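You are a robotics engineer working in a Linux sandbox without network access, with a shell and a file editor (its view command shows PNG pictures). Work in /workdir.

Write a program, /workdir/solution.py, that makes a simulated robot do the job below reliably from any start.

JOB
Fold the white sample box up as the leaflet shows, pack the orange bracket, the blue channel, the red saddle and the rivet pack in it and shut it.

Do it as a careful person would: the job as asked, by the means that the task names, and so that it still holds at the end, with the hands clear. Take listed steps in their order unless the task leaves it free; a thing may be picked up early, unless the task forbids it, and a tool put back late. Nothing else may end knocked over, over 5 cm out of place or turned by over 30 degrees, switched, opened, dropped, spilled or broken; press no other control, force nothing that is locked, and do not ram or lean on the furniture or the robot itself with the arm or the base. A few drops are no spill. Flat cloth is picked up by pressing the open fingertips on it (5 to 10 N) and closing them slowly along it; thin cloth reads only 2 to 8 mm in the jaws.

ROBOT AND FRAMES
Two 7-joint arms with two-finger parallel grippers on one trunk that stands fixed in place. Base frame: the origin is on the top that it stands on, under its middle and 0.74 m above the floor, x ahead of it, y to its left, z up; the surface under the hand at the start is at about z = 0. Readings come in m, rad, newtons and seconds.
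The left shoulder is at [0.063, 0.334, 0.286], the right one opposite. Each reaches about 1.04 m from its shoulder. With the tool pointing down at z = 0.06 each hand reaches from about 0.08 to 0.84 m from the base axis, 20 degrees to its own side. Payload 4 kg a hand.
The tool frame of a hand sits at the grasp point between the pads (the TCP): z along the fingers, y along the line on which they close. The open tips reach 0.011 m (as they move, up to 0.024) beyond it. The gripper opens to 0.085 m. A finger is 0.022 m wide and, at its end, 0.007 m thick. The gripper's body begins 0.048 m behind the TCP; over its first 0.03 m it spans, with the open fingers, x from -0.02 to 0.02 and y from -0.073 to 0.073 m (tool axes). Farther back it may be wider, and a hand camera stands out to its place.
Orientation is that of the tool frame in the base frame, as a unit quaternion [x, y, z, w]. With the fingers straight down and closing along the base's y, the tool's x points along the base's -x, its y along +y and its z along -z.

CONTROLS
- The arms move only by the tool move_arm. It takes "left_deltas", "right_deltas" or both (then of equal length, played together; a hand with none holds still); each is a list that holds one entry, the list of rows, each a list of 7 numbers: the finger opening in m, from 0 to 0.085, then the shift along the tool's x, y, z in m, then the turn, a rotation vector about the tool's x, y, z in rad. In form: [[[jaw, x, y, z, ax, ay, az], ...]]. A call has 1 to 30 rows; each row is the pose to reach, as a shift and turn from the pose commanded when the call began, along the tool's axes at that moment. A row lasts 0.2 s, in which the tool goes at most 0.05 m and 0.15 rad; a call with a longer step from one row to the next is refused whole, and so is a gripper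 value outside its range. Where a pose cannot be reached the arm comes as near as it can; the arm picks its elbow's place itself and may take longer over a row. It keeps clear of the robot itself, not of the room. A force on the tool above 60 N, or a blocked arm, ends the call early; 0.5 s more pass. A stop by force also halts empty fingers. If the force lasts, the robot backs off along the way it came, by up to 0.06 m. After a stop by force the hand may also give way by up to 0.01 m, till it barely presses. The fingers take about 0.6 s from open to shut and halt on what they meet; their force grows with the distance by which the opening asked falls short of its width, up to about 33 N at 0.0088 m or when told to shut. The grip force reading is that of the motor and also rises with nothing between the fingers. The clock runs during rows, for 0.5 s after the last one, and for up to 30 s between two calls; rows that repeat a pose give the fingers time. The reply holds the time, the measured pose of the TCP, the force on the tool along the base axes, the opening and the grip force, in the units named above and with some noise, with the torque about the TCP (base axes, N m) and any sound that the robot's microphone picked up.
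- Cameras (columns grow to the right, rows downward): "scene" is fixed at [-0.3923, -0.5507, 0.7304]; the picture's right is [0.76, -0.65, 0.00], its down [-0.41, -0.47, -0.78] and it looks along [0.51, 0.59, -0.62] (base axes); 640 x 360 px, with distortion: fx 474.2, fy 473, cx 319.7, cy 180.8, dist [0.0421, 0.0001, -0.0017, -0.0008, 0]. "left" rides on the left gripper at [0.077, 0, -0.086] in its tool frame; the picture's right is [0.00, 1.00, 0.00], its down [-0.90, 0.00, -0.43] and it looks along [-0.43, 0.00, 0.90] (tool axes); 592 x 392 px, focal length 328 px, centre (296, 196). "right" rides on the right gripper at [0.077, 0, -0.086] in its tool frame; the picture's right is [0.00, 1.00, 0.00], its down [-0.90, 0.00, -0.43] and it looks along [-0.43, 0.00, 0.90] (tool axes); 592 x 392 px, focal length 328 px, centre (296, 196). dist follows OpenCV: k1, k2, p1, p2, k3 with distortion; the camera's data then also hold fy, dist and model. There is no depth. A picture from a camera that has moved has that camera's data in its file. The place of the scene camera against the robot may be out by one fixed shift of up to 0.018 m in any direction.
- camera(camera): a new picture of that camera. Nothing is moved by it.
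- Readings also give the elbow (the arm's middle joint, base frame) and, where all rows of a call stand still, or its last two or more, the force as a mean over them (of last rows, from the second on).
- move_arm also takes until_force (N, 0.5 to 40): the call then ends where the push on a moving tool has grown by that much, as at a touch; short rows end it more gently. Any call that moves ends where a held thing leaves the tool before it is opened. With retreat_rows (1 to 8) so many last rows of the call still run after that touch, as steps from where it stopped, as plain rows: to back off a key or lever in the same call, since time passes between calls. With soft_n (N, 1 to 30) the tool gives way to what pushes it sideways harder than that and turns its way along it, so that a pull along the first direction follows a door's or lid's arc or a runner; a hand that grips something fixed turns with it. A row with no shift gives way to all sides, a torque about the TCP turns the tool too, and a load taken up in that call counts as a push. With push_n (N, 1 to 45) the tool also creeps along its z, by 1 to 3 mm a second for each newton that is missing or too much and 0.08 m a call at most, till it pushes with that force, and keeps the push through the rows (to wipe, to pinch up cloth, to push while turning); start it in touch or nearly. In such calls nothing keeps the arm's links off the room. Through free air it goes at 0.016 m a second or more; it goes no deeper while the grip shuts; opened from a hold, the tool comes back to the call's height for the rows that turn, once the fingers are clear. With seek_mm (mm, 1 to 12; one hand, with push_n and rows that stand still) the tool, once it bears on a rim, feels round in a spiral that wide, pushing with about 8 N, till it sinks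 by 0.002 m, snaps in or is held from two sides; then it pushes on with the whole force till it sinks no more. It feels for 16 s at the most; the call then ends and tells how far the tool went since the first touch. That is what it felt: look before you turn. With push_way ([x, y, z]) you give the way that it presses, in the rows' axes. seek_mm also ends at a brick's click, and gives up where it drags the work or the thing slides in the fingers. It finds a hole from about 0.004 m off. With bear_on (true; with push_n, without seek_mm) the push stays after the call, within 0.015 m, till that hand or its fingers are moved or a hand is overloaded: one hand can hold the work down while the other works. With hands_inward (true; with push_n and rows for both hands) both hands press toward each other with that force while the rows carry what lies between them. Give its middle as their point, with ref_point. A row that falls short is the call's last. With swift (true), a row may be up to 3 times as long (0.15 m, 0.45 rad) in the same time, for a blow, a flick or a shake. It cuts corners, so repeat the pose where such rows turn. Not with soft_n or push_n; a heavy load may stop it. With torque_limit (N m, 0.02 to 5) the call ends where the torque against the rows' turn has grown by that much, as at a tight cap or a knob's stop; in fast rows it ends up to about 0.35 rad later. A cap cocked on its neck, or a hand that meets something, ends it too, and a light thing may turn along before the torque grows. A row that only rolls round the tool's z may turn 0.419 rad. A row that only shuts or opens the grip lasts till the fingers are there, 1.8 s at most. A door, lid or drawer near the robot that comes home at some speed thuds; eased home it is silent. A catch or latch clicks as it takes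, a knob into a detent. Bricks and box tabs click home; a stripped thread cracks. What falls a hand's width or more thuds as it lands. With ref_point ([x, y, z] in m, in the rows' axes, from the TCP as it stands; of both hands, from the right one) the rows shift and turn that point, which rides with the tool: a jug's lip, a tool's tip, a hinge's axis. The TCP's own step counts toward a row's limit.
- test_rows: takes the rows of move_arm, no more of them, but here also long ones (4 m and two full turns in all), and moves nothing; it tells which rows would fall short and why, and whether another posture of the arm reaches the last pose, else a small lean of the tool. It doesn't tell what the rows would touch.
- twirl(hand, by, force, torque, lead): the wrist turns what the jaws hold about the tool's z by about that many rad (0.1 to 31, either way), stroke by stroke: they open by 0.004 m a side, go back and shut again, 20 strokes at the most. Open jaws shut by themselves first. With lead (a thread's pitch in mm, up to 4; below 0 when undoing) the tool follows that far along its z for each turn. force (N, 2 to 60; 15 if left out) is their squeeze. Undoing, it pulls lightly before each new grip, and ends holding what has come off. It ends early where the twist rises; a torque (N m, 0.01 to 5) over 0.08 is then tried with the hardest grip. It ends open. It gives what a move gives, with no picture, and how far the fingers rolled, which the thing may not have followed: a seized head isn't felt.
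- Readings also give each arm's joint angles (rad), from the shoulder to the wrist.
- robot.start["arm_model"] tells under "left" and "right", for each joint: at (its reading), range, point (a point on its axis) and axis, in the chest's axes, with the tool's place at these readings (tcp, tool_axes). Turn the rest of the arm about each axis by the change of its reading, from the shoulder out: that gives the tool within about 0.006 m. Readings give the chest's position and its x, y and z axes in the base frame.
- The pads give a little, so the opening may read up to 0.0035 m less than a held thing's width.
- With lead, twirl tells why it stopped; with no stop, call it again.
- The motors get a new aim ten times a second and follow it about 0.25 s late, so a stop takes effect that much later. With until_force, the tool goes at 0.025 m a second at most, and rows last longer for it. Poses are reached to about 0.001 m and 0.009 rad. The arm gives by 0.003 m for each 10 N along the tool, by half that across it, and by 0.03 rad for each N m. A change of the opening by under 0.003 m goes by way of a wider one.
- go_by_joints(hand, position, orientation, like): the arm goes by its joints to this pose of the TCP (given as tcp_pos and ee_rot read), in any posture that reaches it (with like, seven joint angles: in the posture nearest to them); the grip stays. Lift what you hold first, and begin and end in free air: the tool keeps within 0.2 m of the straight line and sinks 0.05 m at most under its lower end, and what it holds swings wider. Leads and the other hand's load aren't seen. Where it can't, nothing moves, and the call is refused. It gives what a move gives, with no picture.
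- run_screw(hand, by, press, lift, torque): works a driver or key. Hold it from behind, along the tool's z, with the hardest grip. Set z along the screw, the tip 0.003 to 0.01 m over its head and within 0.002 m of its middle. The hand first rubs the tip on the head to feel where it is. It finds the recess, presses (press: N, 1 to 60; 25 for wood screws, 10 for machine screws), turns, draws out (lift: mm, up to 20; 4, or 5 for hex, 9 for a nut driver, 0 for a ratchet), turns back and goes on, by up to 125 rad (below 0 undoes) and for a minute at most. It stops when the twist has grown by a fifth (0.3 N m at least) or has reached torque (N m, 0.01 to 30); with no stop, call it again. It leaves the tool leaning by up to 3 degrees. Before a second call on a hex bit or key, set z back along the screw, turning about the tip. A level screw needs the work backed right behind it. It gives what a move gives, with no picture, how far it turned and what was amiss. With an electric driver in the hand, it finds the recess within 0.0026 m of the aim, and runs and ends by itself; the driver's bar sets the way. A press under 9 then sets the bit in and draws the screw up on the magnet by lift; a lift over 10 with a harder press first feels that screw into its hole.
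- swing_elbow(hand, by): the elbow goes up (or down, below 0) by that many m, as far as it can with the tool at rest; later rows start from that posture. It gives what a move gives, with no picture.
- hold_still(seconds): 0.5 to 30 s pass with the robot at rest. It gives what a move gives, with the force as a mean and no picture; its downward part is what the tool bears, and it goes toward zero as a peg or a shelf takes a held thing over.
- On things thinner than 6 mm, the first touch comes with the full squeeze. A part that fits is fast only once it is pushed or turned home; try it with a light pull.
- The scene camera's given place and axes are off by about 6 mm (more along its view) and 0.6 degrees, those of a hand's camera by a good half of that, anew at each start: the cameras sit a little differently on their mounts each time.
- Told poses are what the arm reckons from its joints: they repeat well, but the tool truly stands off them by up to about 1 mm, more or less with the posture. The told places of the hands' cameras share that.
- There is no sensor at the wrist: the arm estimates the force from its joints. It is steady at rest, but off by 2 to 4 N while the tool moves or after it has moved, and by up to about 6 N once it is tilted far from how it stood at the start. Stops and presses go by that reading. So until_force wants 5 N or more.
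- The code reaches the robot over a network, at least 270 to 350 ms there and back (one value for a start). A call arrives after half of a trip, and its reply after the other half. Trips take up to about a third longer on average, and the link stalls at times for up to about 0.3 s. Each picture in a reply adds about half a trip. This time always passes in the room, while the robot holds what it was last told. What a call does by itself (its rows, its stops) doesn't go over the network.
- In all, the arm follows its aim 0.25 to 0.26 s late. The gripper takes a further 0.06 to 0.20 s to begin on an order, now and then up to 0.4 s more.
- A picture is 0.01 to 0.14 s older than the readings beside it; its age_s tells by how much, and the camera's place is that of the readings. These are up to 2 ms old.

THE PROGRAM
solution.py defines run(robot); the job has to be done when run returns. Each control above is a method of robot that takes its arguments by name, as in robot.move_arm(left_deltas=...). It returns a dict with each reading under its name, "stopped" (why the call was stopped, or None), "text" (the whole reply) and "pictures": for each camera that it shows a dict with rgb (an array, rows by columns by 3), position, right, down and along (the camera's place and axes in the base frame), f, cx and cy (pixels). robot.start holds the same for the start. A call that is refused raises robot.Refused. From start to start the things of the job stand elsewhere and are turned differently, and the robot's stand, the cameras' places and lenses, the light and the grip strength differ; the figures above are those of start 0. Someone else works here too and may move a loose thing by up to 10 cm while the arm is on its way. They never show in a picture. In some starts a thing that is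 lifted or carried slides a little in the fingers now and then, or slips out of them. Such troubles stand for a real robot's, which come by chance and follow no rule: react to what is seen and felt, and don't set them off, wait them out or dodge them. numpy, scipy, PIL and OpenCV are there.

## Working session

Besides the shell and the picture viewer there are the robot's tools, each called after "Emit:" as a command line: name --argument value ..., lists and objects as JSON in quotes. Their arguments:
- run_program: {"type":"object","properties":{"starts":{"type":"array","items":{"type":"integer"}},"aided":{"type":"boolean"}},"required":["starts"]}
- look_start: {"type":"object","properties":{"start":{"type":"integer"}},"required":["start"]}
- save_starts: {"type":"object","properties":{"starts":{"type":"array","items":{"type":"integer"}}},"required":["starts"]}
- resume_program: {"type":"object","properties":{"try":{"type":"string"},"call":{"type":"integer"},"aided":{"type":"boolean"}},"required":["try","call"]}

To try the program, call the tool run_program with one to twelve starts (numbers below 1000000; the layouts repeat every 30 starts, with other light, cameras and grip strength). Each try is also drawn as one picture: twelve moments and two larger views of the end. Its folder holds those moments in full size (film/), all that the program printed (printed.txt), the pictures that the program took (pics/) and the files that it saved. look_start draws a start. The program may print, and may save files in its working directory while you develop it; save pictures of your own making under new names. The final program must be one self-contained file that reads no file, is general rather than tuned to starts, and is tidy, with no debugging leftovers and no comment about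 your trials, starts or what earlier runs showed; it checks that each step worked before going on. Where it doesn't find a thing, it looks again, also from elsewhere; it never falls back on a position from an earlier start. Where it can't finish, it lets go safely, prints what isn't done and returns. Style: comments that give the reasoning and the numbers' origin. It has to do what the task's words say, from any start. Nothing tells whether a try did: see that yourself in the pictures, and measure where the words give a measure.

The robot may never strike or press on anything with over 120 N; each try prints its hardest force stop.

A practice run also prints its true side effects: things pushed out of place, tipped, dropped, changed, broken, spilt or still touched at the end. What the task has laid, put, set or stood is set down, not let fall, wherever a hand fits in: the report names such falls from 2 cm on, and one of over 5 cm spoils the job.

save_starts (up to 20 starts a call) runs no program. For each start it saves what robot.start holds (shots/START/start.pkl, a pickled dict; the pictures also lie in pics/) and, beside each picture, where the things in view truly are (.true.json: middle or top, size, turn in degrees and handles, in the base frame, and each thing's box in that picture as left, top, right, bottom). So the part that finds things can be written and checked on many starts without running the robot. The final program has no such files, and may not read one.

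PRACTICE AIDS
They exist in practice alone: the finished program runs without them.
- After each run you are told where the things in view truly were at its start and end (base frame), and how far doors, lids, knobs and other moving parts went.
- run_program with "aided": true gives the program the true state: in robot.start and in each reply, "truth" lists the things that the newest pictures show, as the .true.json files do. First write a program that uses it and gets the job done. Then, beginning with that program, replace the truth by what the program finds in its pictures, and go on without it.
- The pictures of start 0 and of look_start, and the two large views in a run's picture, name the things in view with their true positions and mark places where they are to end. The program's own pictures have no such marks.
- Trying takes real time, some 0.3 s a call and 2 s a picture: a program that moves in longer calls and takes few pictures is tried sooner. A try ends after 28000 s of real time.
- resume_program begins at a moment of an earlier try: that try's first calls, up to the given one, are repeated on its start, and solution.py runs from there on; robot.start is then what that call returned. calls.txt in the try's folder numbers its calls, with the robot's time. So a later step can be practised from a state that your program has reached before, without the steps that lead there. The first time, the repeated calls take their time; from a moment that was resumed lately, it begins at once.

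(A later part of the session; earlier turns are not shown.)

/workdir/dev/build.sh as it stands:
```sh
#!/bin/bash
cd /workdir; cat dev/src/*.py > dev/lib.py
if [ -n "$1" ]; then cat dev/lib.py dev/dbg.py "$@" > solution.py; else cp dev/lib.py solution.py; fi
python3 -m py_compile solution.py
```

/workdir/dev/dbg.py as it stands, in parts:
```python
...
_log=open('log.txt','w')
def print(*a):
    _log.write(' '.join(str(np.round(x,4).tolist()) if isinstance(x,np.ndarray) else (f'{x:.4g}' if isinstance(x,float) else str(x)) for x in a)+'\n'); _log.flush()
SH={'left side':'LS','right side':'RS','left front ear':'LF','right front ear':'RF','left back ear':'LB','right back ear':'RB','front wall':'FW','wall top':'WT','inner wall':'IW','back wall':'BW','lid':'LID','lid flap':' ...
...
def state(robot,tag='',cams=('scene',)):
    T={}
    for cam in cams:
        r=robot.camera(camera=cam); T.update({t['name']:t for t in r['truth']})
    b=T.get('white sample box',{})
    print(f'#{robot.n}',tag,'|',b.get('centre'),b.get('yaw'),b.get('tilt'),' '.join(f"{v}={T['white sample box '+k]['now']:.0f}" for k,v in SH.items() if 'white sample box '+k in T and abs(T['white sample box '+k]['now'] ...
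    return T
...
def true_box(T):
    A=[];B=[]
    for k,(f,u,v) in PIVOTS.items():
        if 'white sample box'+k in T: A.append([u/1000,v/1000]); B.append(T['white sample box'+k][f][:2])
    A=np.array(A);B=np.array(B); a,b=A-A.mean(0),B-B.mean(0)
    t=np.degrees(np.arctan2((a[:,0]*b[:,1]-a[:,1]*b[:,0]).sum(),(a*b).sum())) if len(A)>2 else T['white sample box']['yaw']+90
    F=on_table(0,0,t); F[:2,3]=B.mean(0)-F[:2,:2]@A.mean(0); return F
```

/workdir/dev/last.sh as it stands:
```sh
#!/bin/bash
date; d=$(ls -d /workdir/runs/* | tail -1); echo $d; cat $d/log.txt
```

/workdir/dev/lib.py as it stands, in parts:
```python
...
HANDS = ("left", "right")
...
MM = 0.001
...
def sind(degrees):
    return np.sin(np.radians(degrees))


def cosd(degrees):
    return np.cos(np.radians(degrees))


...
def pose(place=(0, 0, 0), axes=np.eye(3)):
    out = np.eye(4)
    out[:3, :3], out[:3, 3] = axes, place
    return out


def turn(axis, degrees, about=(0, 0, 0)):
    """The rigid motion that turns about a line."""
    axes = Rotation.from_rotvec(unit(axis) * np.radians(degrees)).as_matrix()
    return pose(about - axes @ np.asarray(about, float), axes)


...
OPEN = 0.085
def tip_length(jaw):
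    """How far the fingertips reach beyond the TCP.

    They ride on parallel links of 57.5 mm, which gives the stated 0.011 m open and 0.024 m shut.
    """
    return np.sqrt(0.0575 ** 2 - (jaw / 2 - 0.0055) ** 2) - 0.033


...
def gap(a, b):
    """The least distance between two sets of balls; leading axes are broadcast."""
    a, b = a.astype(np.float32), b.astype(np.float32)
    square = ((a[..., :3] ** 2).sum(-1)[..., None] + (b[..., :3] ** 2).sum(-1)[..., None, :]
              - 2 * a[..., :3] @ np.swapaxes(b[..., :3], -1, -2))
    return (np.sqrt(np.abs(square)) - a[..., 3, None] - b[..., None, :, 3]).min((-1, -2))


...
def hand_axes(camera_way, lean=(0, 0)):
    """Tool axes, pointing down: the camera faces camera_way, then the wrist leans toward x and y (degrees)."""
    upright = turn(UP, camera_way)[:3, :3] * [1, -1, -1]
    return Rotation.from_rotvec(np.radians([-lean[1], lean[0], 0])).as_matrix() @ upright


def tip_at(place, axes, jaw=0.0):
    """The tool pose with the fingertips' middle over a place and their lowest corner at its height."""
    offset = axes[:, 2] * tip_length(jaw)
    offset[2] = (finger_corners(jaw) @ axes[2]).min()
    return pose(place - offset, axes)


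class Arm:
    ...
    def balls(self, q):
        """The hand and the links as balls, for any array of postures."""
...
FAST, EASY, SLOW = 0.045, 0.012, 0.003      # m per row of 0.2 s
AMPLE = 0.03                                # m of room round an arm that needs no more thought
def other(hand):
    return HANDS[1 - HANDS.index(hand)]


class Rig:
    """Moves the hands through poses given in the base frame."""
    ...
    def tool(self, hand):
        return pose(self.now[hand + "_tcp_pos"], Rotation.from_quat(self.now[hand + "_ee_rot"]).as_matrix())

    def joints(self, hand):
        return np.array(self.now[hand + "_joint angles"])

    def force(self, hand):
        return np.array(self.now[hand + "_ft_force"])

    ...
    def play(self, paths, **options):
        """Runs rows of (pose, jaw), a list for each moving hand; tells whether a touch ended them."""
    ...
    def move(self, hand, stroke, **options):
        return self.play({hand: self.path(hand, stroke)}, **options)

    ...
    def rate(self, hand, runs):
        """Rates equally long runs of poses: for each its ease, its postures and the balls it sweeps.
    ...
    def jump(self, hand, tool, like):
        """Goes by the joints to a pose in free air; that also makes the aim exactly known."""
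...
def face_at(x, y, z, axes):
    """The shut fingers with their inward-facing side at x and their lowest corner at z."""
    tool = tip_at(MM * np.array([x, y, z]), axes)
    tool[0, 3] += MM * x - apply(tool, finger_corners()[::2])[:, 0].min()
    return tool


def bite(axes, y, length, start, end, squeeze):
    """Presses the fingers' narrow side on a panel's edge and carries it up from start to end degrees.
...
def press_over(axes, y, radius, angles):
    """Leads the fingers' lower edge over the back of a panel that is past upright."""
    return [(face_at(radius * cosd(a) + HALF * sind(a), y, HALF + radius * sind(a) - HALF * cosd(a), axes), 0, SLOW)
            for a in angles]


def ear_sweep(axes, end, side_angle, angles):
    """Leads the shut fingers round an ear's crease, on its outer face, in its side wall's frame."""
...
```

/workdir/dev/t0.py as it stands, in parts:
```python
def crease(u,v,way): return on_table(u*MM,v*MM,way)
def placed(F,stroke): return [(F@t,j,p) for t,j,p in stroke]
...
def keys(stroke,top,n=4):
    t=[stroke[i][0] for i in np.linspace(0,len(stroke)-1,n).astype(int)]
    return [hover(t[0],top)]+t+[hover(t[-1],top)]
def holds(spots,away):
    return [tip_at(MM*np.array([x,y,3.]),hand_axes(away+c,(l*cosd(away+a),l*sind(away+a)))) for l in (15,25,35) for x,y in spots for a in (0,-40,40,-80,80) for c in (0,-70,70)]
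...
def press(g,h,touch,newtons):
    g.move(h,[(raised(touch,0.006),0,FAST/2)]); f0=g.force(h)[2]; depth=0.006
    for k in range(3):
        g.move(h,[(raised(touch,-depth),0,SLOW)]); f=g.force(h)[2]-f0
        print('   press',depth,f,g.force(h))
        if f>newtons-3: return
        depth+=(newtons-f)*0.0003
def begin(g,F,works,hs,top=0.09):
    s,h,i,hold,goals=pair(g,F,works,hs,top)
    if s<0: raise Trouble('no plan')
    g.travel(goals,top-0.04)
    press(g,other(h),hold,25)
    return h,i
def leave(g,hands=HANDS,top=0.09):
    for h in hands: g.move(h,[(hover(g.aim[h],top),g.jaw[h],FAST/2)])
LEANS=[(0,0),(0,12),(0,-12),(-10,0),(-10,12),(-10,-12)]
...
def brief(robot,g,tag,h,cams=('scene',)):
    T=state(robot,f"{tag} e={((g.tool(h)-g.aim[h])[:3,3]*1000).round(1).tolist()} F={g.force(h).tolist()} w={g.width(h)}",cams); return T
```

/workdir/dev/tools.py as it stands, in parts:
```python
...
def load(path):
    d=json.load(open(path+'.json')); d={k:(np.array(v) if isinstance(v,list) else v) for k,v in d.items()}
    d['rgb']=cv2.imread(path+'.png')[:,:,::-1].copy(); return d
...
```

```bash
cd /workdir; cat >> dev/t0.py <<'E'
def arc(a,R,angles,pace=SLOW): return [(face_at(R*cosd(t),0,R*sind(t)-0.4,a),0,pace) for t in angles]
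def lift(g,robot,h,F,a,L,end,sq=6.0):
    g.move(h,placed(F,[(face_at(L+6,0,6,a),0,2*EASY),(face_at(L+6,0,-0.6,a),0,SLOW),(face_at(L-sq,0,-0.4,a),0,SLOW)]))
    e=(np.linalg.inv(F)@g.tool(h)-np.linalg.inv(F)@g.aim[h])[:3,3]/MM
    R=L-sq+e[0]-sq; print('   edge',L-sq+e[0],e,g.force(h))
    g.move(h,placed(F,arc(a,R,np.linspace(0,end,int(end*R/57/3.5)+2),2*SLOW))); brief(robot,g,'bite',h)
def do_side(g,robot,B,s,wait,over=150):
    F=B@crease(0,96.5*s,90*s)
    opts=[hand_axes(c,l) for l in LEANS for c in (0,180)]
    last=lambda a:bite(a,0,39,16,90,3)+press_over(a,0,27,np.linspace(90,over,10))
    h,i=begin(g,F,[last(o) for o in opts],holds([(-100,0)],180)); a=opts[i]
    lift(g,robot,h,F,a,39,55)
    st=last(a); g.move(h,placed(F,[(face_at(44,0,20,a),0,EASY)])); state(robot,'rest')
    g.move(h,placed(F,[(t,j,2*SLOW) for t,j,p in st])); g.wait(wait); brief(robot,g,'over',h,[h])
    g.move(h,placed(F,[(face_at(-15,0,35,a),0,EASY),(face_at(20,0,35,a),0,EASY)]))
    leave(g,[h,other(h)])
    return true_box(state(robot,'side done'))
def do_ear(g,robot,B,s,end,over,wait):
    F=B@crease(0,96.5*s,90*s)
    opts=[hand_axes(c,l) for l in [(0,0),(0,12),(0,-12),(-12,0),(12,0)] for c in range(0,360,45)]
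    st=lambda a:ear_sweep(a,end,85,np.linspace(-45,over,18))
    h,i=begin(g,F,[st(o) for o in opts],holds([(-140,0),(-140,25),(-140,-25)],180)); a=opts[i]
    s0=placed(F,st(a)); g.move(h,[(s0[0][0],0,2*EASY)]+[(t,j,EASY) for t,j,p in s0]); g.wait(wait); brief(robot,g,f'ear over {over} {wait}',h,[other(h)])
    g.move(h,[(t,j,EASY) for t,j,p in s0[:9:-1]])
    leave(g,[h,other(h)])
    return true_box(state(robot,'ear done'))
E
sed -i 's/f0=g.force(h)\[2\]; depth=0.006/f0=g.force(h)[2]; depth=0.0105/; s/if f>newtons-3/if f>newtons-6/' dev/t0.py
cat > dev/t.py <<'E'
def test(robot):
    g=Rig(robot); B=true_box(state(robot))
    g.play({h:[(g.aim[h],0)]*3 for h in HANDS})
    B=do_side(g,robot,B,-1,4,148)
    B=do_side(g,robot,B,1,4,152)
    for s,end,over,wait in ((1,1,155,1),(1,-1,160,1),(-1,1,160,2),(-1,-1,155,2)):
        B=do_ear(g,robot,B,s,end,over,wait)
    for k in ('left back ear','right back ear'): SH.pop(k)
    F=B@crease(-59,0,180)
    opts=[hand_axes(c,l) for l in LEANS for c in (0,180)]
    work=lambda a:bite(a,0,83,0,24,6.5)+[(face_at(-30,0,50,a),0,SLOW)]
    h,i=begin(g,F,[work(a) for a in opts],holds([(-95,0)],180),top=0.11); a=opts[i]
    lift(g,robot,h,F,a,83.5,50,5.8)
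    g.move(h,placed(F,[(face_at(90,0,15,a),0,EASY)])); brief(robot,g,'rest',h)
    g.move(h,placed(F,[(face_at(83*cosd(an)-2 if an<70 else 72*cosd(an),0,83*sind(an)-11,a),0,2*SLOW) for an in (20,30,40,50,60,75,90)])); brief(robot,g,'90',h)
    for x,z in ((-10,70),(-18,66),(-25,60),(-29,52)):
        g.move(h,placed(F,[(face_at(x,0,z,a),0,SLOW)])); brief(robot,g,f'{x} {z}',h)
    g.move(h,placed(F,[(face_at(-20,0,70,a),0,EASY),(face_at(40,0,70,a),0,EASY)])); state(robot,'rest'); leave(g,[h],0.11)
E
dev/build.sh dev/t0.py dev/t.py
```

```text
(no output)
```

Emit:
run_program --starts '[3]' --aided true

```text
start 3: the program ran to its end; ended at 304 s after 106 calls; force stops 0; side effects: pk box is still touched; picture: runs/021_start3/film.png
truly, at the start (base frame, m): white sample box middle [0.256, -0.02, 0.002], turned 83.0 degrees; orange bracket middle [0.185, -0.377, 0.014], turned -85.0 degrees; white sample box inside top [0.254, -0.02, 0.003], turned 83.0 degrees; blue channel middle [0.055, -0.24, 0.012], turned -4.0 degrees; red saddle middle [0.157, 0.201, 0.012], turned -139.0 degrees; rivet pack middle [0.337, -0.237, 0.012], turned 158.0 degrees; white sample box inner wall middle [0.379, -0.036, 0.002], turned to 0.0 degrees (shut 90.0, open 0.0); white sample box wall top middle [0.357, -0.033, 0.002], turned to -0.0 degrees (shut 90.0, open 0.0); white sample box front wall middle [0.334, -0.03, 0.002], turned to -0.0 degrees (shut 90.0, open 0.0); white sample box right front ear middle [0.35, 0.085, 0.002], turned to 0.0 degrees (shut 90.0, open 0.0); white sample box left front ear middle [0.32, -0.145, 0.002], turned to 0.0 degrees (shut 90.0, open 0.0); white sample box right side middle [0.271, 0.095, 0.002], turned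 to 0.0 degrees (shut 90.0, open 0.0); white sample box left side middle [0.241, -0.135, 0.002], turned to 0.0 degrees (shut 90.0, open 0.0); white sample box back wall middle [0.178, -0.01, 0.002], turned to -0.0 degrees (shut 90.0, open 0.0); white sample box right back ear middle [0.193, 0.105, 0.002], turned to 0.0 degrees (shut 90.0, open 0.0); white sample box left back ear middle [0.163, -0.125, 0.002], turned to 0.0 degrees (shut 90.0, open 0.0)
truly, at the end (base frame, m): white sample box middle [0.276, -0.042, 0.001], turned 73.0 degrees; orange bracket middle [0.185, -0.377, 0.014], turned -85.0 degrees; white sample box inside top [0.274, -0.042, 0.003], turned 73.0 degrees; blue channel middle [0.055, -0.24, 0.012], turned -4.0 degrees; red saddle middle [0.157, 0.201, 0.012], turned -139.0 degrees; rivet pack middle [0.337, -0.237, 0.012], turned 158.0 degrees; white sample box back wall middle [0.2, -0.019, 0.001], turned to 0.2 degrees (shut 90.0, open 0.0); white sample box left back ear middle [0.196, -0.105, 0.028], turned to 86.5 degrees (shut 90.0, open 0.0); white sample box inner wall middle [0.36, -0.069, 0.059], turned to 1.5 degrees (shut 90.0, open 0.0); white sample box right back ear middle [0.235, 0.062, 0.026], turned to 51.6 degrees (shut 90.0, open 0.0); white sample box wall top middle [0.353, -0.066, 0.038], turned to 9.9 degrees (shut 90.0, open 0.0); white sample box left side middle [0.244, -0.142, 0.019], turned to 66.3 degrees (shut 90.0, open 0.0); white sample box lid middle [0.13, 0.003, 0.002], turned to -0.1 degrees (shut 90.0, open 0.0); white sample box front wall middle [0.342, -0.063, 0.018], turned to 58.5 degrees (shut 90.0, open 0.0); white sample box right side middle [0.306, 0.057, 0.02], turned to 67.0 degrees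 (shut 90.0, open 0.0); white sample box left front ear middle [0.307, -0.138, 0.029], turned to 84.1 degrees (shut 90.0, open 0.0)
truly, parts that move: white sample box inner wall turns from 90 (shut) to 0 (open) degrees: 0 at the start, 0 to 11.7 on the way, 1.5 at the end; white sample box wall top turns from 90 (shut) to 0 (open) degrees: -0 at the start, -0 to 25.4 on the way, 9.9 at the end; white sample box front wall turns from 90 (shut) to 0 (open) degrees: -0 at the start, -0 to 104.6 on the way, 58.5 at the end; white sample box right front ear turns from 90 (shut) to 0 (open) degrees: 0 at the start, -5.2 to 147.9 on the way, 86.5 at the end; white sample box left front ear turns from 90 (shut) to 0 (open) degrees: 0 at the start, -16.2 to 149.5 on the way, 84.1 at the end; white sample box right side turns from 90 (shut) to 0 (open) degrees: 0 at the start, 0 to 136.8 on the way, 67 at the end; white sample box left side turns from 90 (shut) to 0 (open) degrees: 0 at the start, 0 to 141.7 on the way, 66.3 at the end; white sample box back wall turns from 90 (shut) to 0 (open) degrees: -0 at the start, -0 to 0.2 on the way, 0.2 at the end
```

```bash
/workdir/dev/last.sh | grep -v -E "^pair|press"
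```

```text
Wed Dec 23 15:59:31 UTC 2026
/workdir/runs/021_start3
#1  | [0.256, -0.02, 0.002] 83 0 
   edge 37 [3.9957, 0.8099, -0.2582] [1.6, 8.3, 1.2]
#9 bite e=[-0.1, 6.6, 1.9] F=[2.4, 13.8, 7.7] w=0.0 | [0.256, -0.023, 0.001] 83 0 RS=46
#11 rest | [0.256, -0.023, 0.002] 83 0 RS=20
#15 over e=[0.7, 0.2, 2.5] F=[0.2, 2.5, 5.9] w=0.0 | [0.256, -0.023, 0.001] 83 0 RS=137 RF=-5 RB=-5
#19 side done | [0.256, -0.023, 0.002] 83 0 RS=80
   edge 39.04 [6.0406, -0.131, -0.1582] [1.1, -14.8, 1.3]
#26 bite e=[-1.4, -5.6, 2.2] F=[0.4, -12.9, 8.5] w=0.0 | [0.256, -0.022, 0.001] 82 0 LS=50 RS=80
#28 rest | [0.256, -0.022, 0.001] 82 0 LS=22 RS=80
#32 over e=[0.4, -0.8, 3.2] F=[0.8, -5.0, 7.8] w=0.0 | [0.256, -0.022, 0.001] 82 0 LS=142 RS=79 LF=-16 LB=-16
#36 side done | [0.256, -0.022, 0.002] 83 0 LS=82 RS=79 LF=-4 LB=-4
#43 ear over 155 1 e=[-0.1, -0.3, 0.4] F=[2.8, 2.3, -0.4] w=0.0 | [0.256, -0.022, 0.001] 83 0 LS=79 RS=79 LF=150 LB=-4
#47 ear done | [0.256, -0.021, 0.002] 83 0 LS=78 RS=79 LF=84 LB=-4
#55 ear over 160 1 e=[0.0, 0.2, -0.0] F=[0.4, -0.3, -0.4] w=0.0 | [0.256, -0.022, 0.002] 83 0 LS=77 RS=79 LF=84 LB=154
#59 ear done | [0.256, -0.021, 0.002] 83 0 LS=77 RS=79 LB=87
#66 ear over 160 2 e=[-0.4, -0.1, -0.2] F=[-0.1, -0.4, 0.3] w=0.0 | [0.279, -0.043, 0.001] 73 0 LS=77 RS=88 LF=84 LB=87 RB=93 FW=1
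#70 ear done | [0.276, -0.042, 0.002] 73 0 LS=77 RS=80 LF=84 LB=86 RB=52 FW=1
#78 ear over 155 2 e=[0.3, -0.3, -0.0] F=[0.2, -0.6, -0.7] w=0.0 | [0.276, -0.042, 0.001] 73 0 LS=77 RS=78 LF=84 RF=147 LB=86 RB=52 FW=1
#82 ear done | [0.276, -0.042, 0.002] 73 0 LS=77 RS=76 LF=84 RF=84 LB=86 RB=52 FW=1
   edge 82.88 [5.1791, -0.7877, 0.9418] [9.1, -3.5, 0.6]
#91 bite e=[3.3, -1.3, 1.7] F=[6.7, -3.9, 3.0] w=0.0 | [0.275, -0.042, 0.001] 73 0 LS=77 RS=76 RF=84 FW=40 WT=12 IW=10
#93 rest e=[0.7, -0.0, -0.2] F=[0.4, -0.1, -0.8] w=0.0 | [0.275, -0.042, 0.001] 73 0 LS=77 RS=76 LF=84 FW=17 WT=1 IW=1
#95 90 e=[0.3, -0.2, 0.2] F=[3.5, -0.4, -1.1] w=0.0 | [0.275, -0.042, 0.001] 73 0 LS=77 LF=88 RF=88 FW=86 WT=7 IW=6
#97 -10 70 e=[0.6, -0.0, 0.9] F=[4.7, -0.5, 1.8] w=0.0 | [0.275, -0.042, 0.001] 73 0 LS=76 RS=76 LF=105 RF=104 FW=94 WT=8 IW=6
#99 -18 66 e=[1.0, -0.0, 1.7] F=[5.7, -1.9, 4.0] w=0.0 | [0.275, -0.042, 0.001] 73 0 LS=75 RS=75 LF=121 RF=121 FW=96 WT=13 IW=10
#101 -25 60 e=[1.1, 0.6, 3.5] F=[4.4, -0.9, 6.1] w=0.0 | [0.275, -0.042, 0.001] 73 0 LS=70 RS=73 LF=139 RF=146 FW=102 WT=15 IW=12
#103 -29 52 e=[0.8, 0.9, 4.4] F=[3.0, -1.2, 8.3] w=0.0 | [0.275, -0.042, 0.001] 73 0 LS=68 RS=69 LF=144 RF=147 FW=105 WT=25 IW=12
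#105 rest | [0.275, -0.042, 0.001] 73 0 LS=66 LF=84 RF=86 FW=58 WT=10 IW=2
```

```bash
cd /workdir; grep -n -A4 "^#59" runs/021_start3/log.txt | cut -c1-150; sed -n 58,70p runs/021_start3/calls.txt | tr '\n' ';'; ls runs/021_start3/film runs/021_start3/pics | tr '\n' ' '; python3 - <<'E'
import pickle,numpy as np,cv2
p=pickle.load(open('runs/021_start3/pics.pkl','rb'))
ims=[cv2.resize(x[2]['rgb'][:,:,::-1],(640,400)) for x in p if x[0] in (59,66,70,78)]
cv2.imwrite('v/a.png',np.vstack([np.hstack(ims[:2]),np.hstack(ims[2:])]))
for x in p:
    if x[0] in (59,66): print({k:v for k,v in x[4].items() if 'tcp' in k or 'force' in k or 'joint a' in k})
E
```

```text
24:#59 ear done | [0.256, -0.021, 0.002] 83 0 LS=77 RS=79 LB=87
25-pair (np.float64(1.0), 'left', np.int64(18)) [-0.1394, 0.218, -0.9659]
26-   press 0.0105 23.4 [0.8, -2.0, 24.0]
27-#66 ear over 160 2 e=[-0.4, -0.1, -0.2] F=[-0.1, -0.4, 0.3] w=0.0 | [0.279, -0.043, 0.001] 73 0 LS=77 RS=88 LF=84 LB=87 RB=93 FW=1
28-#70 ear done | [0.276, -0.042, 0.002] 73 0 LS=77 RS=80 LF=84 LB=86 RB=52 FW=1
58 165.2 s move_arm;59 165.7 s camera;60 179.2 s go_by_joints;61 182.8 s go_by_joints;62 184.6 s move_arm;63 186.8 s move_arm;64 192.3 s move_arm;65 195.2 s hold_still;66 195.5 s camera;67 198.2 s move_arm;68 199.8 s move_arm;69 201.7 s move_arm;70 202.1 s camera;runs/021_start3/film: 00_0s.png 01_37s.png 02_56s.png 03_81s.png 04_101s.png 05_121s.png 06_157s.png 07_192s.png 08_241s.png 09_282s.png 10_295s.png 11_304s.png  runs/021_start3/pics: 000_left.json 000_left.png 000_right.json 000_right.png 000_scene.json 000_scene.png 001_scene.json 001_scene.png 012_scene.json 012_scene.png 014_scene.json 014_scene.png 020_left.json 020_left.png 025_scene.json 025_scene.png 035_scene.json 035_scene.png 037_scene.json 037_scene.png 043_right.json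 043_right.png 048_scene.json 048_scene.png 057_left.json 057_left.png 062_scene.json 062_scene.png 072_left.json 072_left.png 077_scene.json 077_scene.png 086_right.json 086_right.png 090_scene.json 090_scene.png 100_right.json 100_right.png 105_scene.json 105_scene.png 116_scene.json 116_scene.png 118_scene.json 118_scene.png 120_scene.json 120_scene.png 122_scene.json 122_scene.png 124_scene.json 124_scene.png 126_scene.json 126_scene.png 128_scene.json 128_scene.png 130_scene.json 130_scene.png {'left_tcp_pos': [0.2901, 0.0234, 0.12], 'left_ft_force': [-0.4, 0.3, -1.3], 'left_grip_force': 21.0, 'left_joint angles': [0.742, 0.457, 0.033, 2.005, -0.403, 0.752, -1.845], 'right_tcp_pos': [0.1677, -0.0764, 0.1202], 'right_ft_force': [0.0, -0.2, 0.0], 'right_grip_force': 21.7, 'right_joint angles': [1.852, 0.466, 0.85, 2.164, -0.339, 0.885, -2.48]}
{'left_tcp_pos': [0.2386, 0.0526, 0.0415], 'left_ft_force': [-0.1, -0.4, 0.3], 'left_mean force': [-0.29, -0.51, 0.23], 'left_grip_force': 20.9, 'left_joint angles': [0.417, 0.73, -0.641, 2.075, 0.436, 0.642, 1.939], 'right_tcp_pos': [0.2593, -0.0724, 0.0277], 'right_ft_force': [8.5, -8.8, 24.9], 'right_mean force': [8.45, -8.5, 24.78], 'right_grip_force': 17.9, 'right_joint angles': [1.105, 0.654, 0.588, 2.339, -1.272, 0.625, -1.129]}
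```

View /workdir/v/a.png

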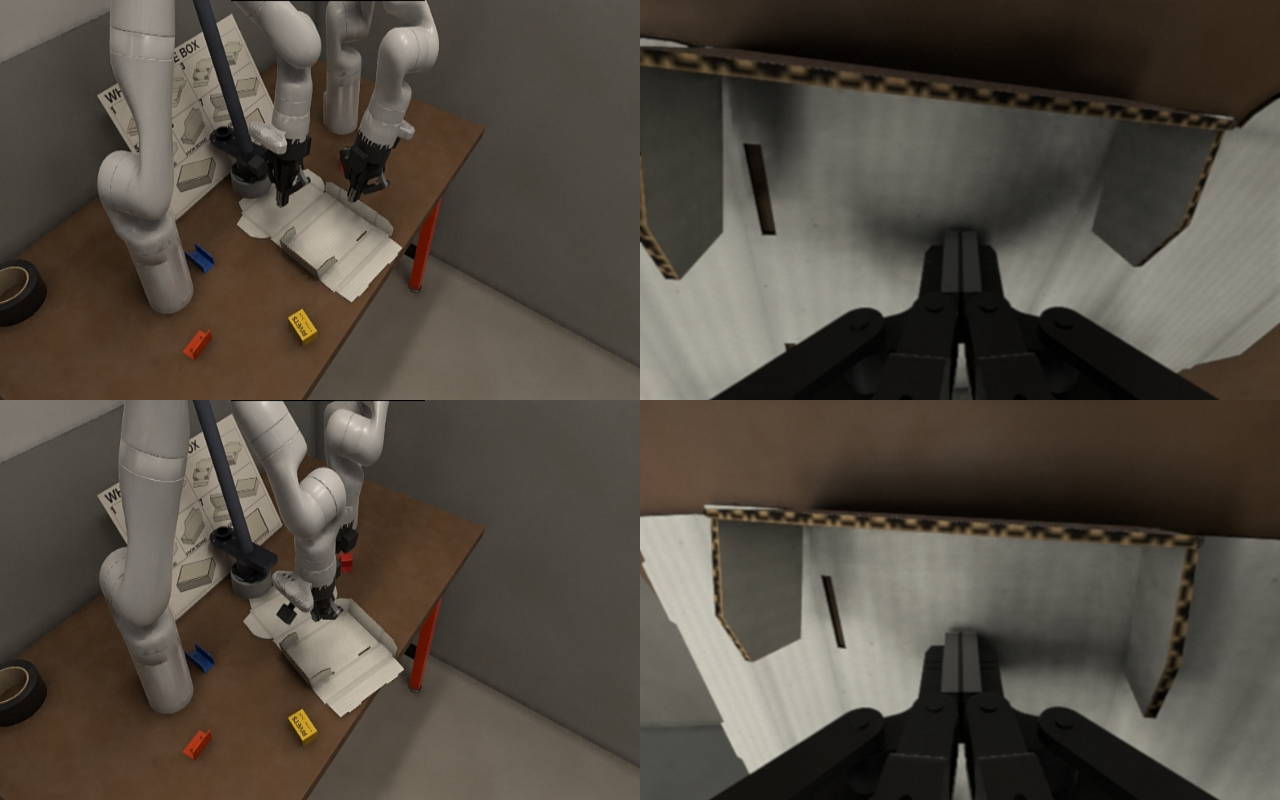

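```bash
cd /workdir; cat > dev/t.py <<'E'
def test(robot):
    g=Rig(robot); B=true_box(state(robot))
    for k in ('left back ear','right back ear'): SH.pop(k)
    F=B@crease(-59,0,180)
    opts=[hand_axes(c,l) for l in LEANS[:1] for c in (0,180)]
    work=lambda a:bite(a,0,83,0,24,6.5)+[(face_at(-30,0,50,a),0,SLOW)]
    h,i=begin(g,F,[work(a) for a in opts],holds([(-95,0)],180),top=0.11); a=opts[i]
    lift(g,robot,h,F,a,83.5,50,5.8)
    g.move(h,placed(F,[(face_at(90,0,15,a),0,EASY)]))
    g.move(h,placed(F,[(face_at(83*cosd(an)-2 if an<70 else 72*cosd(an),0,83*sind(an)-11,a),0,2*SLOW) for an in (20,30,40,50,60,75,93)])); g.wait(2); brief(robot,g,'90',h)
    g.move(h,placed(F,[(face_at(70,0,60,a),0,EASY),(face_at(70,0,80,a),0,EASY)])); brief(robot,g,'rest',h)
    T=lambda x,z,l=0:(tip_at(MM*np.array([x,0,z]),turn((0,1,0),l)[:3,:3]@a),0,2*SLOW)
    g.move(h,placed(F,[T(60,76)]))
    for an,R in ((49,85),(52,77),(62,74),(72,68),(82,62),(92,55),(100,50)):
        g.move(h,placed(F,[T(R*cosd(an),R*sind(an)+2)])); brief(robot,g,f'{an} {R}',h)
    g.wait(2); g.move(h,placed(F,[T(0,70),T(20,90)])); state(robot,'rest'); leave(g,[h],0.11)
E
dev/build.sh dev/t0.py dev/t.py
```

```text
(no output)
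```

Emit:
resume_program --try "018_start3" --call 89 --aided true

```text
start 3: the program ran to its end; ended at 356 s after 34 calls; force stops 0; side effects: pk box is still touched; picture: runs/022_start3/film.png
truly, at the start (base frame, m): white sample box middle [0.256, -0.02, 0.002], turned 83.0 degrees; orange bracket middle [0.185, -0.377, 0.014], turned -85.0 degrees; white sample box inside top [0.254, -0.02, 0.003], turned 83.0 degrees; blue channel middle [0.055, -0.24, 0.012], turned -4.0 degrees; red saddle middle [0.157, 0.201, 0.012], turned -139.0 degrees; rivet pack middle [0.337, -0.237, 0.012], turned 158.0 degrees; white sample box inner wall middle [0.379, -0.036, 0.002], turned to 0.0 degrees (shut 90.0, open 0.0); white sample box wall top middle [0.357, -0.033, 0.002], turned to -0.0 degrees (shut 90.0, open 0.0); white sample box front wall middle [0.334, -0.03, 0.002], turned to -0.0 degrees (shut 90.0, open 0.0); white sample box right front ear middle [0.35, 0.085, 0.002], turned to 0.0 degrees (shut 90.0, open 0.0); white sample box left front ear middle [0.32, -0.145, 0.002], turned to 0.0 degrees (shut 90.0, open 0.0); white sample box right side middle [0.271, 0.095, 0.002], turned to 0.0 degrees (shut 90.0, open 0.0); white sample box left side middle [0.241, -0.135, 0.002], turned to 0.0 degrees (shut 90.0, open 0.0); white sample box back wall middle [0.178, -0.01, 0.002], turned to -0.0 degrees (shut 90.0, open 0.0); white sample box right back ear middle [0.193, 0.105, 0.002], turned to 0.0 degrees (shut 90.0, open 0.0); white sample box left back ear middle [0.163, -0.125, 0.002], turned to 0.0 degrees (shut 90.0, open 0.0)
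truly, at the end (base frame, m): white sample box middle [0.256, -0.021, 0.001], turned 83.0 degrees; orange bracket middle [0.185, -0.377, 0.014], turned -85.0 degrees; white sample box inside top [0.254, -0.021, 0.003], turned 83.0 degrees; blue channel middle [0.055, -0.24, 0.012], turned -4.0 degrees; red saddle middle [0.157, 0.201, 0.012], turned -139.0 degrees; rivet pack middle [0.337, -0.237, 0.012], turned 158.0 degrees; white sample box back wall middle [0.178, -0.011, 0.001], turned to 0.2 degrees (shut 90.0, open 0.0); white sample box left back ear middle [0.187, -0.094, 0.026], turned to 80.9 degrees (shut 90.0, open 0.0); white sample box right back ear middle [0.207, 0.068, 0.027], turned to 79.3 degrees (shut 90.0, open 0.0); white sample box inner wall middle [0.359, -0.034, 0.049], turned to 1.1 degrees (shut 90.0, open 0.0); white sample box left side middle [0.243, -0.122, 0.02], turned to 72.7 degrees (shut 90.0, open 0.0); white sample box wall top middle [0.344, -0.032, 0.032], turned to 1.0 degrees (shut 90.0, open 0.0); white sample box lid middle [0.105, -0.001, 0.002], turned to -0.1 degrees (shut 90.0, open 0.0); white sample box front wall middle [0.328, -0.03, 0.016], turned to 45.9 degrees (shut 90.0, open 0.0); white sample box right side middle [0.269, 0.081, 0.02], turned to 71.2 degrees (shut 90.0, open 0.0); white sample box left front ear middle [0.304, -0.107, 0.027], turned to 83.1 degrees (shut 90.0, open 0.0)
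truly, parts that move: white sample box inner wall turns from 90 (shut) to 0 (open) degrees: 0 at the start, 0 to 10.9 on the way, 1.1 at the end; white sample box wall top turns from 90 (shut) to 0 (open) degrees: -0 at the start, -0 to 12.5 on the way, 1 at the end; white sample box front wall turns from 90 (shut) to 0 (open) degrees: -0 at the start, -0 to 88.6 on the way, 45.9 at the end; white sample box right front ear turns from 90 (shut) to 0 (open) degrees: 0 at the start, 0 to 89 on the way, 83.9 at the end; white sample box left front ear turns from 90 (shut) to 0 (open) degrees: 0 at the start, 0 to 89 on the way, 83.1 at the end; white sample box right side turns from 90 (shut) to 0 (open) degrees: 0 at the start, 0 to 71.2 on the way, 71.2 at the end; white sample box left side turns from 90 (shut) to 0 (open) degrees: 0 at the start, 0 to 72.8 on the way, 72.7 at the end; white sample box back wall turns from 90 (shut) to 0 (open) degrees: -0 at the start, -0 to 0.2 on the way, 0.2 at the end
```

```bash
/workdir/dev/last.sh | grep -v -E "press"
```

```text
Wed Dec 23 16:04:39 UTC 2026
/workdir/runs/022_start3
#1  | [0.256, -0.02, 0.002] 82 0 LS=73 RS=71 LF=83 RF=84 LB=81 RB=79
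pair (np.float64(0.5198361873626709), 'right', np.int64(0)) [0.4833, 0.3089, -0.8192]
   edge 82.91 [5.2133, -0.2657, 1.2636] [8.9, -2.5, 0.0]
#9 bite e=[4.4, -0.7, 2.5] F=[8.4, -2.4, 2.3] w=0.0 | [0.256, -0.02, 0.001] 83 0 LS=73 LF=83 RF=84 FW=37 WT=12 IW=11
#13 90 e=[0.6, -0.4, -0.2] F=[3.0, -0.1, 0.6] w=0.0 | [0.256, -0.021, 0.001] 83 0 LS=73 RS=71 LF=89 RF=89 FW=89 WT=6 IW=5
#15 rest e=[-0.2, -0.5, -0.0] F=[1.1, 0.0, -1.8] w=0.0 | [0.256, -0.021, 0.001] 83 0 LS=73 RS=71 LF=83 FW=48 WT=1 IW=1
#18 49 85 e=[-0.2, -0.1, -0.1] F=[1.0, -1.1, 0.8] w=0.0 | [0.256, -0.021, 0.001] 83 0 LS=73 LF=83 RF=84 FW=48 WT=1 IW=1
#20 52 77 e=[0.2, 0.0, 0.2] F=[2.1, -0.4, 0.1] w=0.0 | [0.256, -0.021, 0.001] 83 0 LS=73 LF=83 RF=84 FW=46 WT=1 IW=1
#22 62 74 e=[-0.2, -0.0, -0.2] F=[2.4, -0.9, -0.9] w=0.0 | [0.256, -0.021, 0.001] 83 0 LS=73 LF=83 RF=84 FW=46 WT=1 IW=1
#24 72 68 e=[0.5, 0.2, -0.0] F=[3.0, -0.7, -0.7] w=0.0 | [0.256, -0.021, 0.001] 83 0 LS=73 LF=83 RF=84 FW=46 WT=1 IW=1
#26 82 62 e=[-0.5, 0.0, -0.6] F=[1.9, -0.6, 0.0] w=0.0 | [0.256, -0.021, 0.001] 83 0 LS=73 RS=71 LF=83 RF=84 FW=46 WT=1 IW=1
#28 92 55 e=[-0.2, 0.1, -0.5] F=[2.0, 0.2, 0.5] w=0.0 | [0.256, -0.021, 0.001] 83 0 LS=73 RS=71 LF=83 RF=84 FW=46 WT=1 IW=1
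#30 100 50 e=[0.0, -0.3, 0.5] F=[1.7, 0.8, -0.3] w=0.0 | [0.256, -0.021, 0.001] 83 0 LS=73 RS=71 LF=83 RF=84 FW=46 WT=1 IW=1
#33 rest | [0.256, -0.021, 0.001] 83 0 LS=73 LF=83 RF=84 FW=46 WT=1 IW=1
```

```bash
cd /workdir; cat >> dev/t0.py <<'E'
def across(c,x,z,jaw,l=0,y=0,pace=2*SLOW,ly=0):
    ax=hand_axes(c,(l,ly)); return (pose(MM*np.array([x,y,z])-ax[:,2]*tip_length(jaw*MM),ax),jaw*MM,pace)
def solo(g,h,F,works,top=0.09,jump=True):
    W=F@np.array([keys(w,top,6) for w in works]); e,q,b=g.rate(h,W)
    s=np.minimum(e,gap(b,g.arms[other(h)].balls(g.joints(other(h))))/AMPLE); i=s.argmax(); print('solo',h,e.round(2),s.round(2))
    if jump: g.jump(h,W[i,0],q[i,0])
    return i
E
cat > dev/t.py <<'E'
def test(robot):
    g=Rig(robot); B=true_box(state(robot)); h='right'
    for k in ('left back ear','right back ear'): SH.pop(k)
    F=B@crease(-59,0,180)
    crimp=lambda c:[across(c,44,75,46),across(c,44,32,46),across(c,36,29,26),across(c,31,26,8),across(c,31,26,0),across(c,36,17,0,-12)]
    c=(90,-90)[solo(g,h,F,[crimp(c)+[across(c,-10,10,30)] for c in (90,-90)],0.1)]
    for k,s in enumerate(crimp(c)):
        g.move(h,placed(F,[s]))
        if k: brief(robot,g,f'crimp {k}',h,[h,'scene'])
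    g.wait(2); g.move(h,placed(F,[across(c,30,30,0),across(c,30,31,20),across(c,30,85,30)])); brief(robot,g,'rest',h,[h,'scene'])
    io=lambda xi,xo,z:across(c,(xi+xo)/2,z,xo-xi)
    g.move(h,placed(F,[io(45,100,85),io(45,100,62)]))
    for xi,xo,z in ((10,65,62),(-12,45,56),(-20,35,45),(-22,25,34),(-22,10,30),(-24,1.5,26),(-24,1.5,16),(-20,1.5,10),(-14,1.5,9),(-9,1.5,9),(-3.5,-3.5,9)):
        g.move(h,placed(F,[io(xi,xo,z)])); brief(robot,g,f'{xi} {xo} {z}',h,[h,'scene'])
    g.move(h,placed(F,[io(-20,15,9),io(-20,15,60)])); brief(robot,g,'free',h,[h,'scene'])
E
sed -i "s/print(f'#{robot.n}',tag,'|',b.get('centre'),b.get('yaw'),b.get('tilt')/print(f'#{robot.n}',tag,'|',','.join(str(round(x*1000)) for x in b.get('centre',[])),b.get('yaw'),b.get('tilt')/" dev/dbg.py
sed -i "s/def print(\*a):/def print(*a):\n    a=[x.replace(', ',',') if isinstance(x,str) else x for x in a]/" dev/dbg.py
dev/build.sh dev/t0.py dev/t.py
```

```text
(no output)
```

Emit:
resume_program --try "022_start3" --call 123 --aided true

```text
start 3: the program ran to its end; ended at 423 s after 59 calls; force stops 0; side effects: pk box is still touched; picture: runs/023_start3/film.png
truly, at the start (base frame, m): white sample box middle [0.256, -0.02, 0.002], turned 83.0 degrees; orange bracket middle [0.185, -0.377, 0.014], turned -85.0 degrees; white sample box inside top [0.254, -0.02, 0.003], turned 83.0 degrees; blue channel middle [0.055, -0.24, 0.012], turned -4.0 degrees; red saddle middle [0.157, 0.201, 0.012], turned -139.0 degrees; rivet pack middle [0.337, -0.237, 0.012], turned 158.0 degrees; white sample box inner wall middle [0.379, -0.036, 0.002], turned to 0.0 degrees (shut 90.0, open 0.0); white sample box wall top middle [0.357, -0.033, 0.002], turned to -0.0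 degrees (shut 90.0, open 0.0); white sample box front wall middle [0.334, -0.03, 0.002], turned to -0.0 degrees (shut 90.0, open 0.0); white sample box right front ear middle [0.35, 0.085, 0.002], turned to 0.0 degrees (shut 90.0, open 0.0); white sample box left front ear middle [0.32, -0.145, 0.002], turned to 0.0 degrees (shut 90.0, open 0.0); white sample box right side middle [0.271, 0.095, 0.002], turned to 0.0 degrees (shut 90.0, open 0.0); white sample box left side middle [0.241, -0.135, 0.002], turned to 0.0 degrees (shut 90.0, open 0.0); white sample box back wall middle [0.178, -0.01, 0.002], turned to -0.0 degrees (shut 90.0, open 0.0); white sample box right back ear middle [0.193, 0.105, 0.002], turned to 0.0 degrees (shut 90.0, open 0.0); white sample box left back ear middle [0.163, -0.125, 0.002], turned to 0.0 degrees (shut 90.0, open 0.0)
truly, at the end (base frame, m): white sample box middle [0.254, -0.021, 0.001], turned 83.0 degrees; orange bracket middle [0.185, -0.377, 0.014], turned -85.0 degrees; white sample box inside top [0.253, -0.02, 0.003], turned 83.0 degrees; blue channel middle [0.055, -0.24, 0.012], turned -4.0 degrees; rivet pack middle [0.337, -0.237, 0.012], turned 158.0 degrees; white sample box back wall middle [0.176, -0.011, 0.002], turned to 0.2 degrees (shut 90.0, open 0.0); white sample box inner wall middle [0.334, -0.03, 0.042], turned to 1.5 degrees (shut 90.0, open 0.0); white sample box wall top middle [0.346, -0.031, 0.022], turned to 92.9 degrees (shut 90.0, open 0.0); white sample box left back ear middle [0.186, -0.095, 0.027], turned to 80.8 degrees (shut 90.0, open 0.0); white sample box front wall middle [0.33, -0.029, 0.011], turned to 27.1 degrees (shut 90.0, open 0.0); white sample box right back ear middle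 [0.204, 0.068, 0.027], turned to 79.2 degrees (shut 90.0, open 0.0); white sample box left front ear middle [0.303, -0.106, 0.027], turned to 83.1 degrees (shut 90.0, open 0.0); white sample box right front ear middle [0.321, 0.052, 0.028], turned to 83.9 degrees (shut 90.0, open 0.0); white sample box left side middle [0.242, -0.122, 0.02], turned to 72.2 degrees (shut 90.0, open 0.0); white sample box lid middle [0.103, -0.003, 0.002], turned to -0.2 degrees (shut 90.0, open 0.0); white sample box right side middle [0.266, 0.081, 0.02], turned to 71.7 degrees (shut 90.0, open 0.0)
truly, parts that move: white sample box inner wall turns from 90 (shut) to 0 (open) degrees: 0 at the start, -3.2 to 14.4 on the way, 1.5 at the end; white sample box wall top turns from 90 (shut) to 0 (open) degrees: -0 at the start, -0 to 158 on the way, 92.9 at the end; white sample box front wall turns from 90 (shut) to 0 (open) degrees: -0 at the start, -0 to 88.6 on the way, 27.1 at the end; white sample box right front ear turns from 90 (shut) to 0 (open) degrees: 0 at the start, 0 to 120.3 on the way, 83.9 at the end; white sample box left front ear turns from 90 (shut) to 0 (open) degrees: 0 at the start, 0 to 120.5 on the way, 83.1 at the end; white sample box right side turns from 90 (shut) to 0 (open) degrees: 0 at the start, 0 to 81.6 on the way, 71.7 at the end; white sample box left side turns from 90 (shut) to 0 (open) degrees: 0 at the start, 0 to 84.2 on the way, 72.2 at the end; white sample box back wall turns from 90 (shut) to 0 (open) degrees: -0 at the start, -0 to 0.2 on the way, 0.2 at the end
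```

```bash
/workdir/dev/last.sh | grep -v -E "press"; tail -2 /workdir/runs/022_start3/calls.txt
```

```text
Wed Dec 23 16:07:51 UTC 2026
/workdir/runs/023_start3
#1  | 256,-21,1 83 0 LS=73 RS=71 LF=83 RF=84 LB=81 RB=79 FW=46 WT=1 IW=1
solo right [1.0, 1.0] [0.36, 0.36]
#6 crimp 1 e=[-0.0,0.0,-0.6] F=[0.6,1.0,1.0] w=0.0465 | 256,-21,1 83 0 LS=73 RS=71 LF=83 RF=84 FW=46 WT=1 IW=1
#9 crimp 2 e=[1.5,0.0,2.0] F=[3.1,-1.2,2.3] w=0.0273 | 256,-21,1 83 0 LS=73 LF=83 RF=84 FW=50 WT=4 IW=4
#12 crimp 3 e=[-1.0,0.4,1.9] F=[1.5,-0.9,5.0] w=0.0099 | 256,-21,1 83 0 LS=73 LF=83 RF=84 FW=46 WT=21 IW=14
#15 crimp 4 e=[-1.2,0.4,1.6] F=[-0.6,0.4,4.2] w=0.0039 | 256,-21,1 83 0 LS=73 LF=83 RF=84 FW=43 WT=35 IW=11
#18 crimp 5 e=[-0.5,-0.0,3.2] F=[-0.5,-1.1,8.2] w=0.0036 | 256,-21,1 83 0 LS=73 RS=71 LF=83 RF=84 FW=28 WT=65 IW=8
#22 rest e=[0.0,0.3,-0.1] F=[0.6,-0.8,-0.4] w=0.03 | 257,-21,1 83 0 LS=73 RS=71 LF=83 RF=84 FW=44 WT=36 IW=1
#26 10 65 62 e=[0.5,0.1,0.9] F=[2.0,-1.8,2.2] w=0.0573 | 257,-21,1 83 0 LS=73 LF=83 RF=84 FW=49 WT=56 IW=6
#29 -12 45 56 e=[0.3,0.0,1.4] F=[2.6,-1.2,3.5] w=0.0603 | 257,-21,1 83 0 LS=73 LF=83 RF=84 FW=59 WT=60 IW=7
#32 -20 35 45 e=[-0.1,0.4,1.4] F=[1.7,-0.6,5.0] w=0.0591 | 257,-21,1 83 0 LS=73 RS=71 LF=83 RF=84 FW=57 WT=68 IW=9
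#35 -22 25 34 e=[0.8,0.4,2.2] F=[2.6,-1.4,7.5] w=0.0525 | 257,-21,1 83 0 LS=73 RS=71 LF=83 RF=84 FW=49 WT=80 IW=8
#38 -22 10 30 e=[6.2,-0.2,6.0] F=[7.0,-3.9,12.3] w=0.0504 | 257,-21,1 83 0 LS=73 RS=71 LF=83 RF=84 FW=53 WT=80 IW=2
#41 -24 1.5 26 e=[8.0,-0.3,9.3] F=[10.5,-5.7,17.2] w=0.0516 | 256,-21,1 83 0 LS=73 RS=71 LF=83 RF=84 FW=55 WT=91
#44 -24 1.5 16 e=[12.4,-0.7,13.3] F=[15.8,-10.5,23.2] w=0.0507 | 256,-21,1 83 0 LS=78 RS=76 LF=93 RF=95 FW=43 WT=111 IW=-3
#47 -20 1.5 10 e=[14.1,0.1,11.6] F=[19.3,-6.8,20.6] w=0.0501 | 254,-20,1 83 0 LS=84 RS=82 LF=99 RF=102 FW=30 WT=124 IW=-3
#50 -14 1.5 9 e=[11.8,0.8,7.1] F=[17.0,-3.9,12.7] w=0.0471 | 254,-20,1 83 0 LS=74 RS=73 LF=118 RF=117 FW=15 WT=158 IW=7
#53 -9 1.5 9 e=[0.8,1.3,3.0] F=[2.1,0.1,5.6] w=0.0141 | 254,-20,1 83 0 LS=73 RS=72 LF=115 RF=114 FW=11 WT=158 IW=10
#56 -3.5 -3.5 9 e=[1.9,1.2,3.3] F=[4.1,0.4,6.3] w=0.0 | 254,-20,1 83 0 LS=73 RS=72 LF=120 RF=120 FW=18 WT=157 IW=10
#59 free e=[-0.2,-0.0,-0.3] F=[1.9,1.5,-1.3] w=0.0348 | 254,-21,1 83 0 LS=72 RS=72 LF=83 RF=84 FW=27 WT=93 IW=2
122 354.5 s camera
123 356.0 s move_arm
```

```bash
cd /workdir; cat > dev/mont.py <<'E'
import pickle,numpy as np,cv2,sys,glob
d=sorted(glob.glob('/workdir/runs/'+sys.argv[1]+'*'))[-1]; want=[int(a) for a in sys.argv[2:]]
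p=pickle.load(open(d+'/pics.pkl','rb')); ims=[]
for x in p:
    if x[0] in want or not want:
        im=np.zeros((392,640,3),np.uint8); r=x[2]['rgb'][:,:,::-1]; im[:r.shape[0],:r.shape[1]]=r
        cv2.putText(im,str(x[0]),(5,25),0,0.8,(0,255,255),2); ims.append(im)
n=2 if len(ims)<=4 else 3 if len(ims)<=9 else 4
if len(ims)==1:n=1
while len(ims)%n: ims.append(ims[0]*0)
im=np.vstack([np.hstack(ims[i:i+n]) for i in range(0,len(ims),n)])
if n>2: im=cv2.resize(im,None,fx=2.2/n,fy=2.2/n,interpolation=cv2.INTER_AREA)
cv2.imwrite('/workdir/v/a.png',im)
E
python3 dev/mont.py 023 17 21 25 28 31 34
```

```text
(no output)
```

View /workdir/v/a.png

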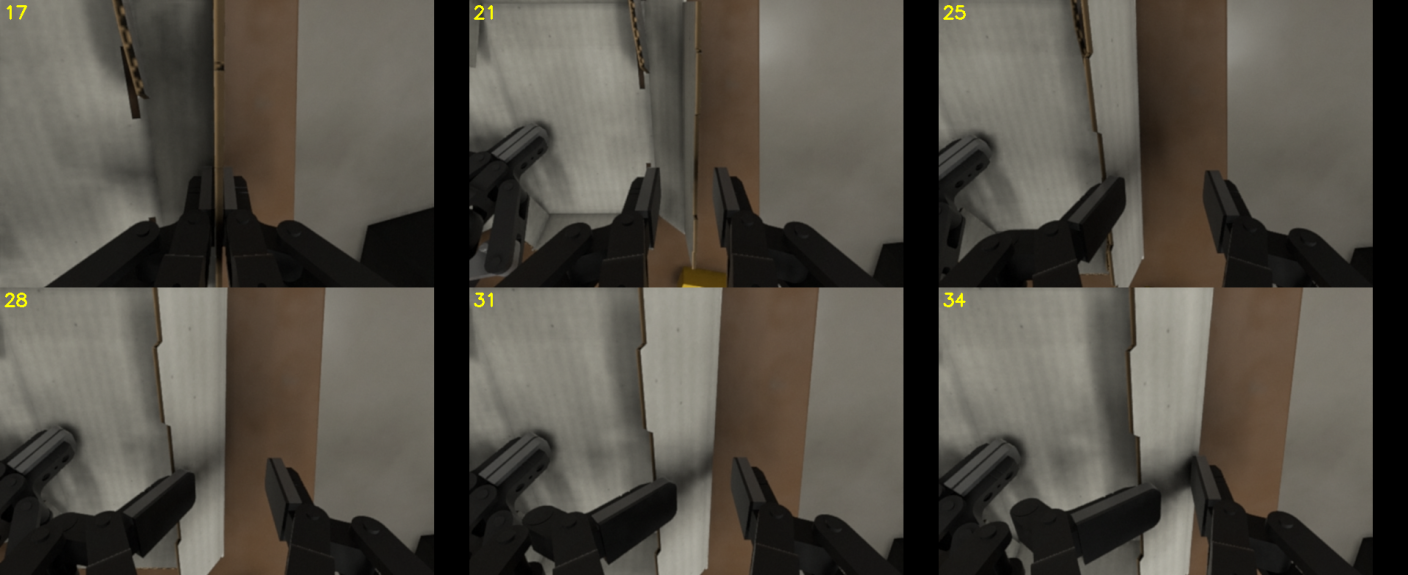

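```bash
cd /workdir
cat > dev/t.py <<'E'
def test(robot):
    g=Rig(robot); B=true_box(state(robot)); h='right'
    for k in ('left back ear','right back ear'): SH.pop(k)
    F=B@crease(-59,0,180)
    P=[(55,85,0),(55,62,0),(15,62,0),(-8,57,0),(-20,48,0),(-26,38,0),(-28,28,0),(-30,18,0),(-29,11,0),(-26,8,0),(-22,8,0),(-18,8,0),(-14,8,0)]
    st=lambda c:[across(c,x,z,0,l+8*(z>30)) for x,z,l in P]
    c=(0,180)[solo(g,h,F,[st(c) for c in (0,180)],0.1)]
    for k,s in enumerate(st(c)):
        g.move(h,placed(F,[s]))
        if k>1: brief(robot,g,f'{P[k]}',h,['left'])
    g.move(h,placed(F,[across(c,-28,10,0),across(c,-28,70,0,8)])); brief(robot,g,'free',h,['left','scene'])
E
dev/build.sh dev/t0.py dev/t.py; sed -n 141,146p runs/023_start3/calls.txt
```

```text
141 378.0 s camera
142 381.1 s hold_still
143 384.6 s move_arm
144 384.9 s camera
145 385.6 s camera
146 389.1 s move_arm
```

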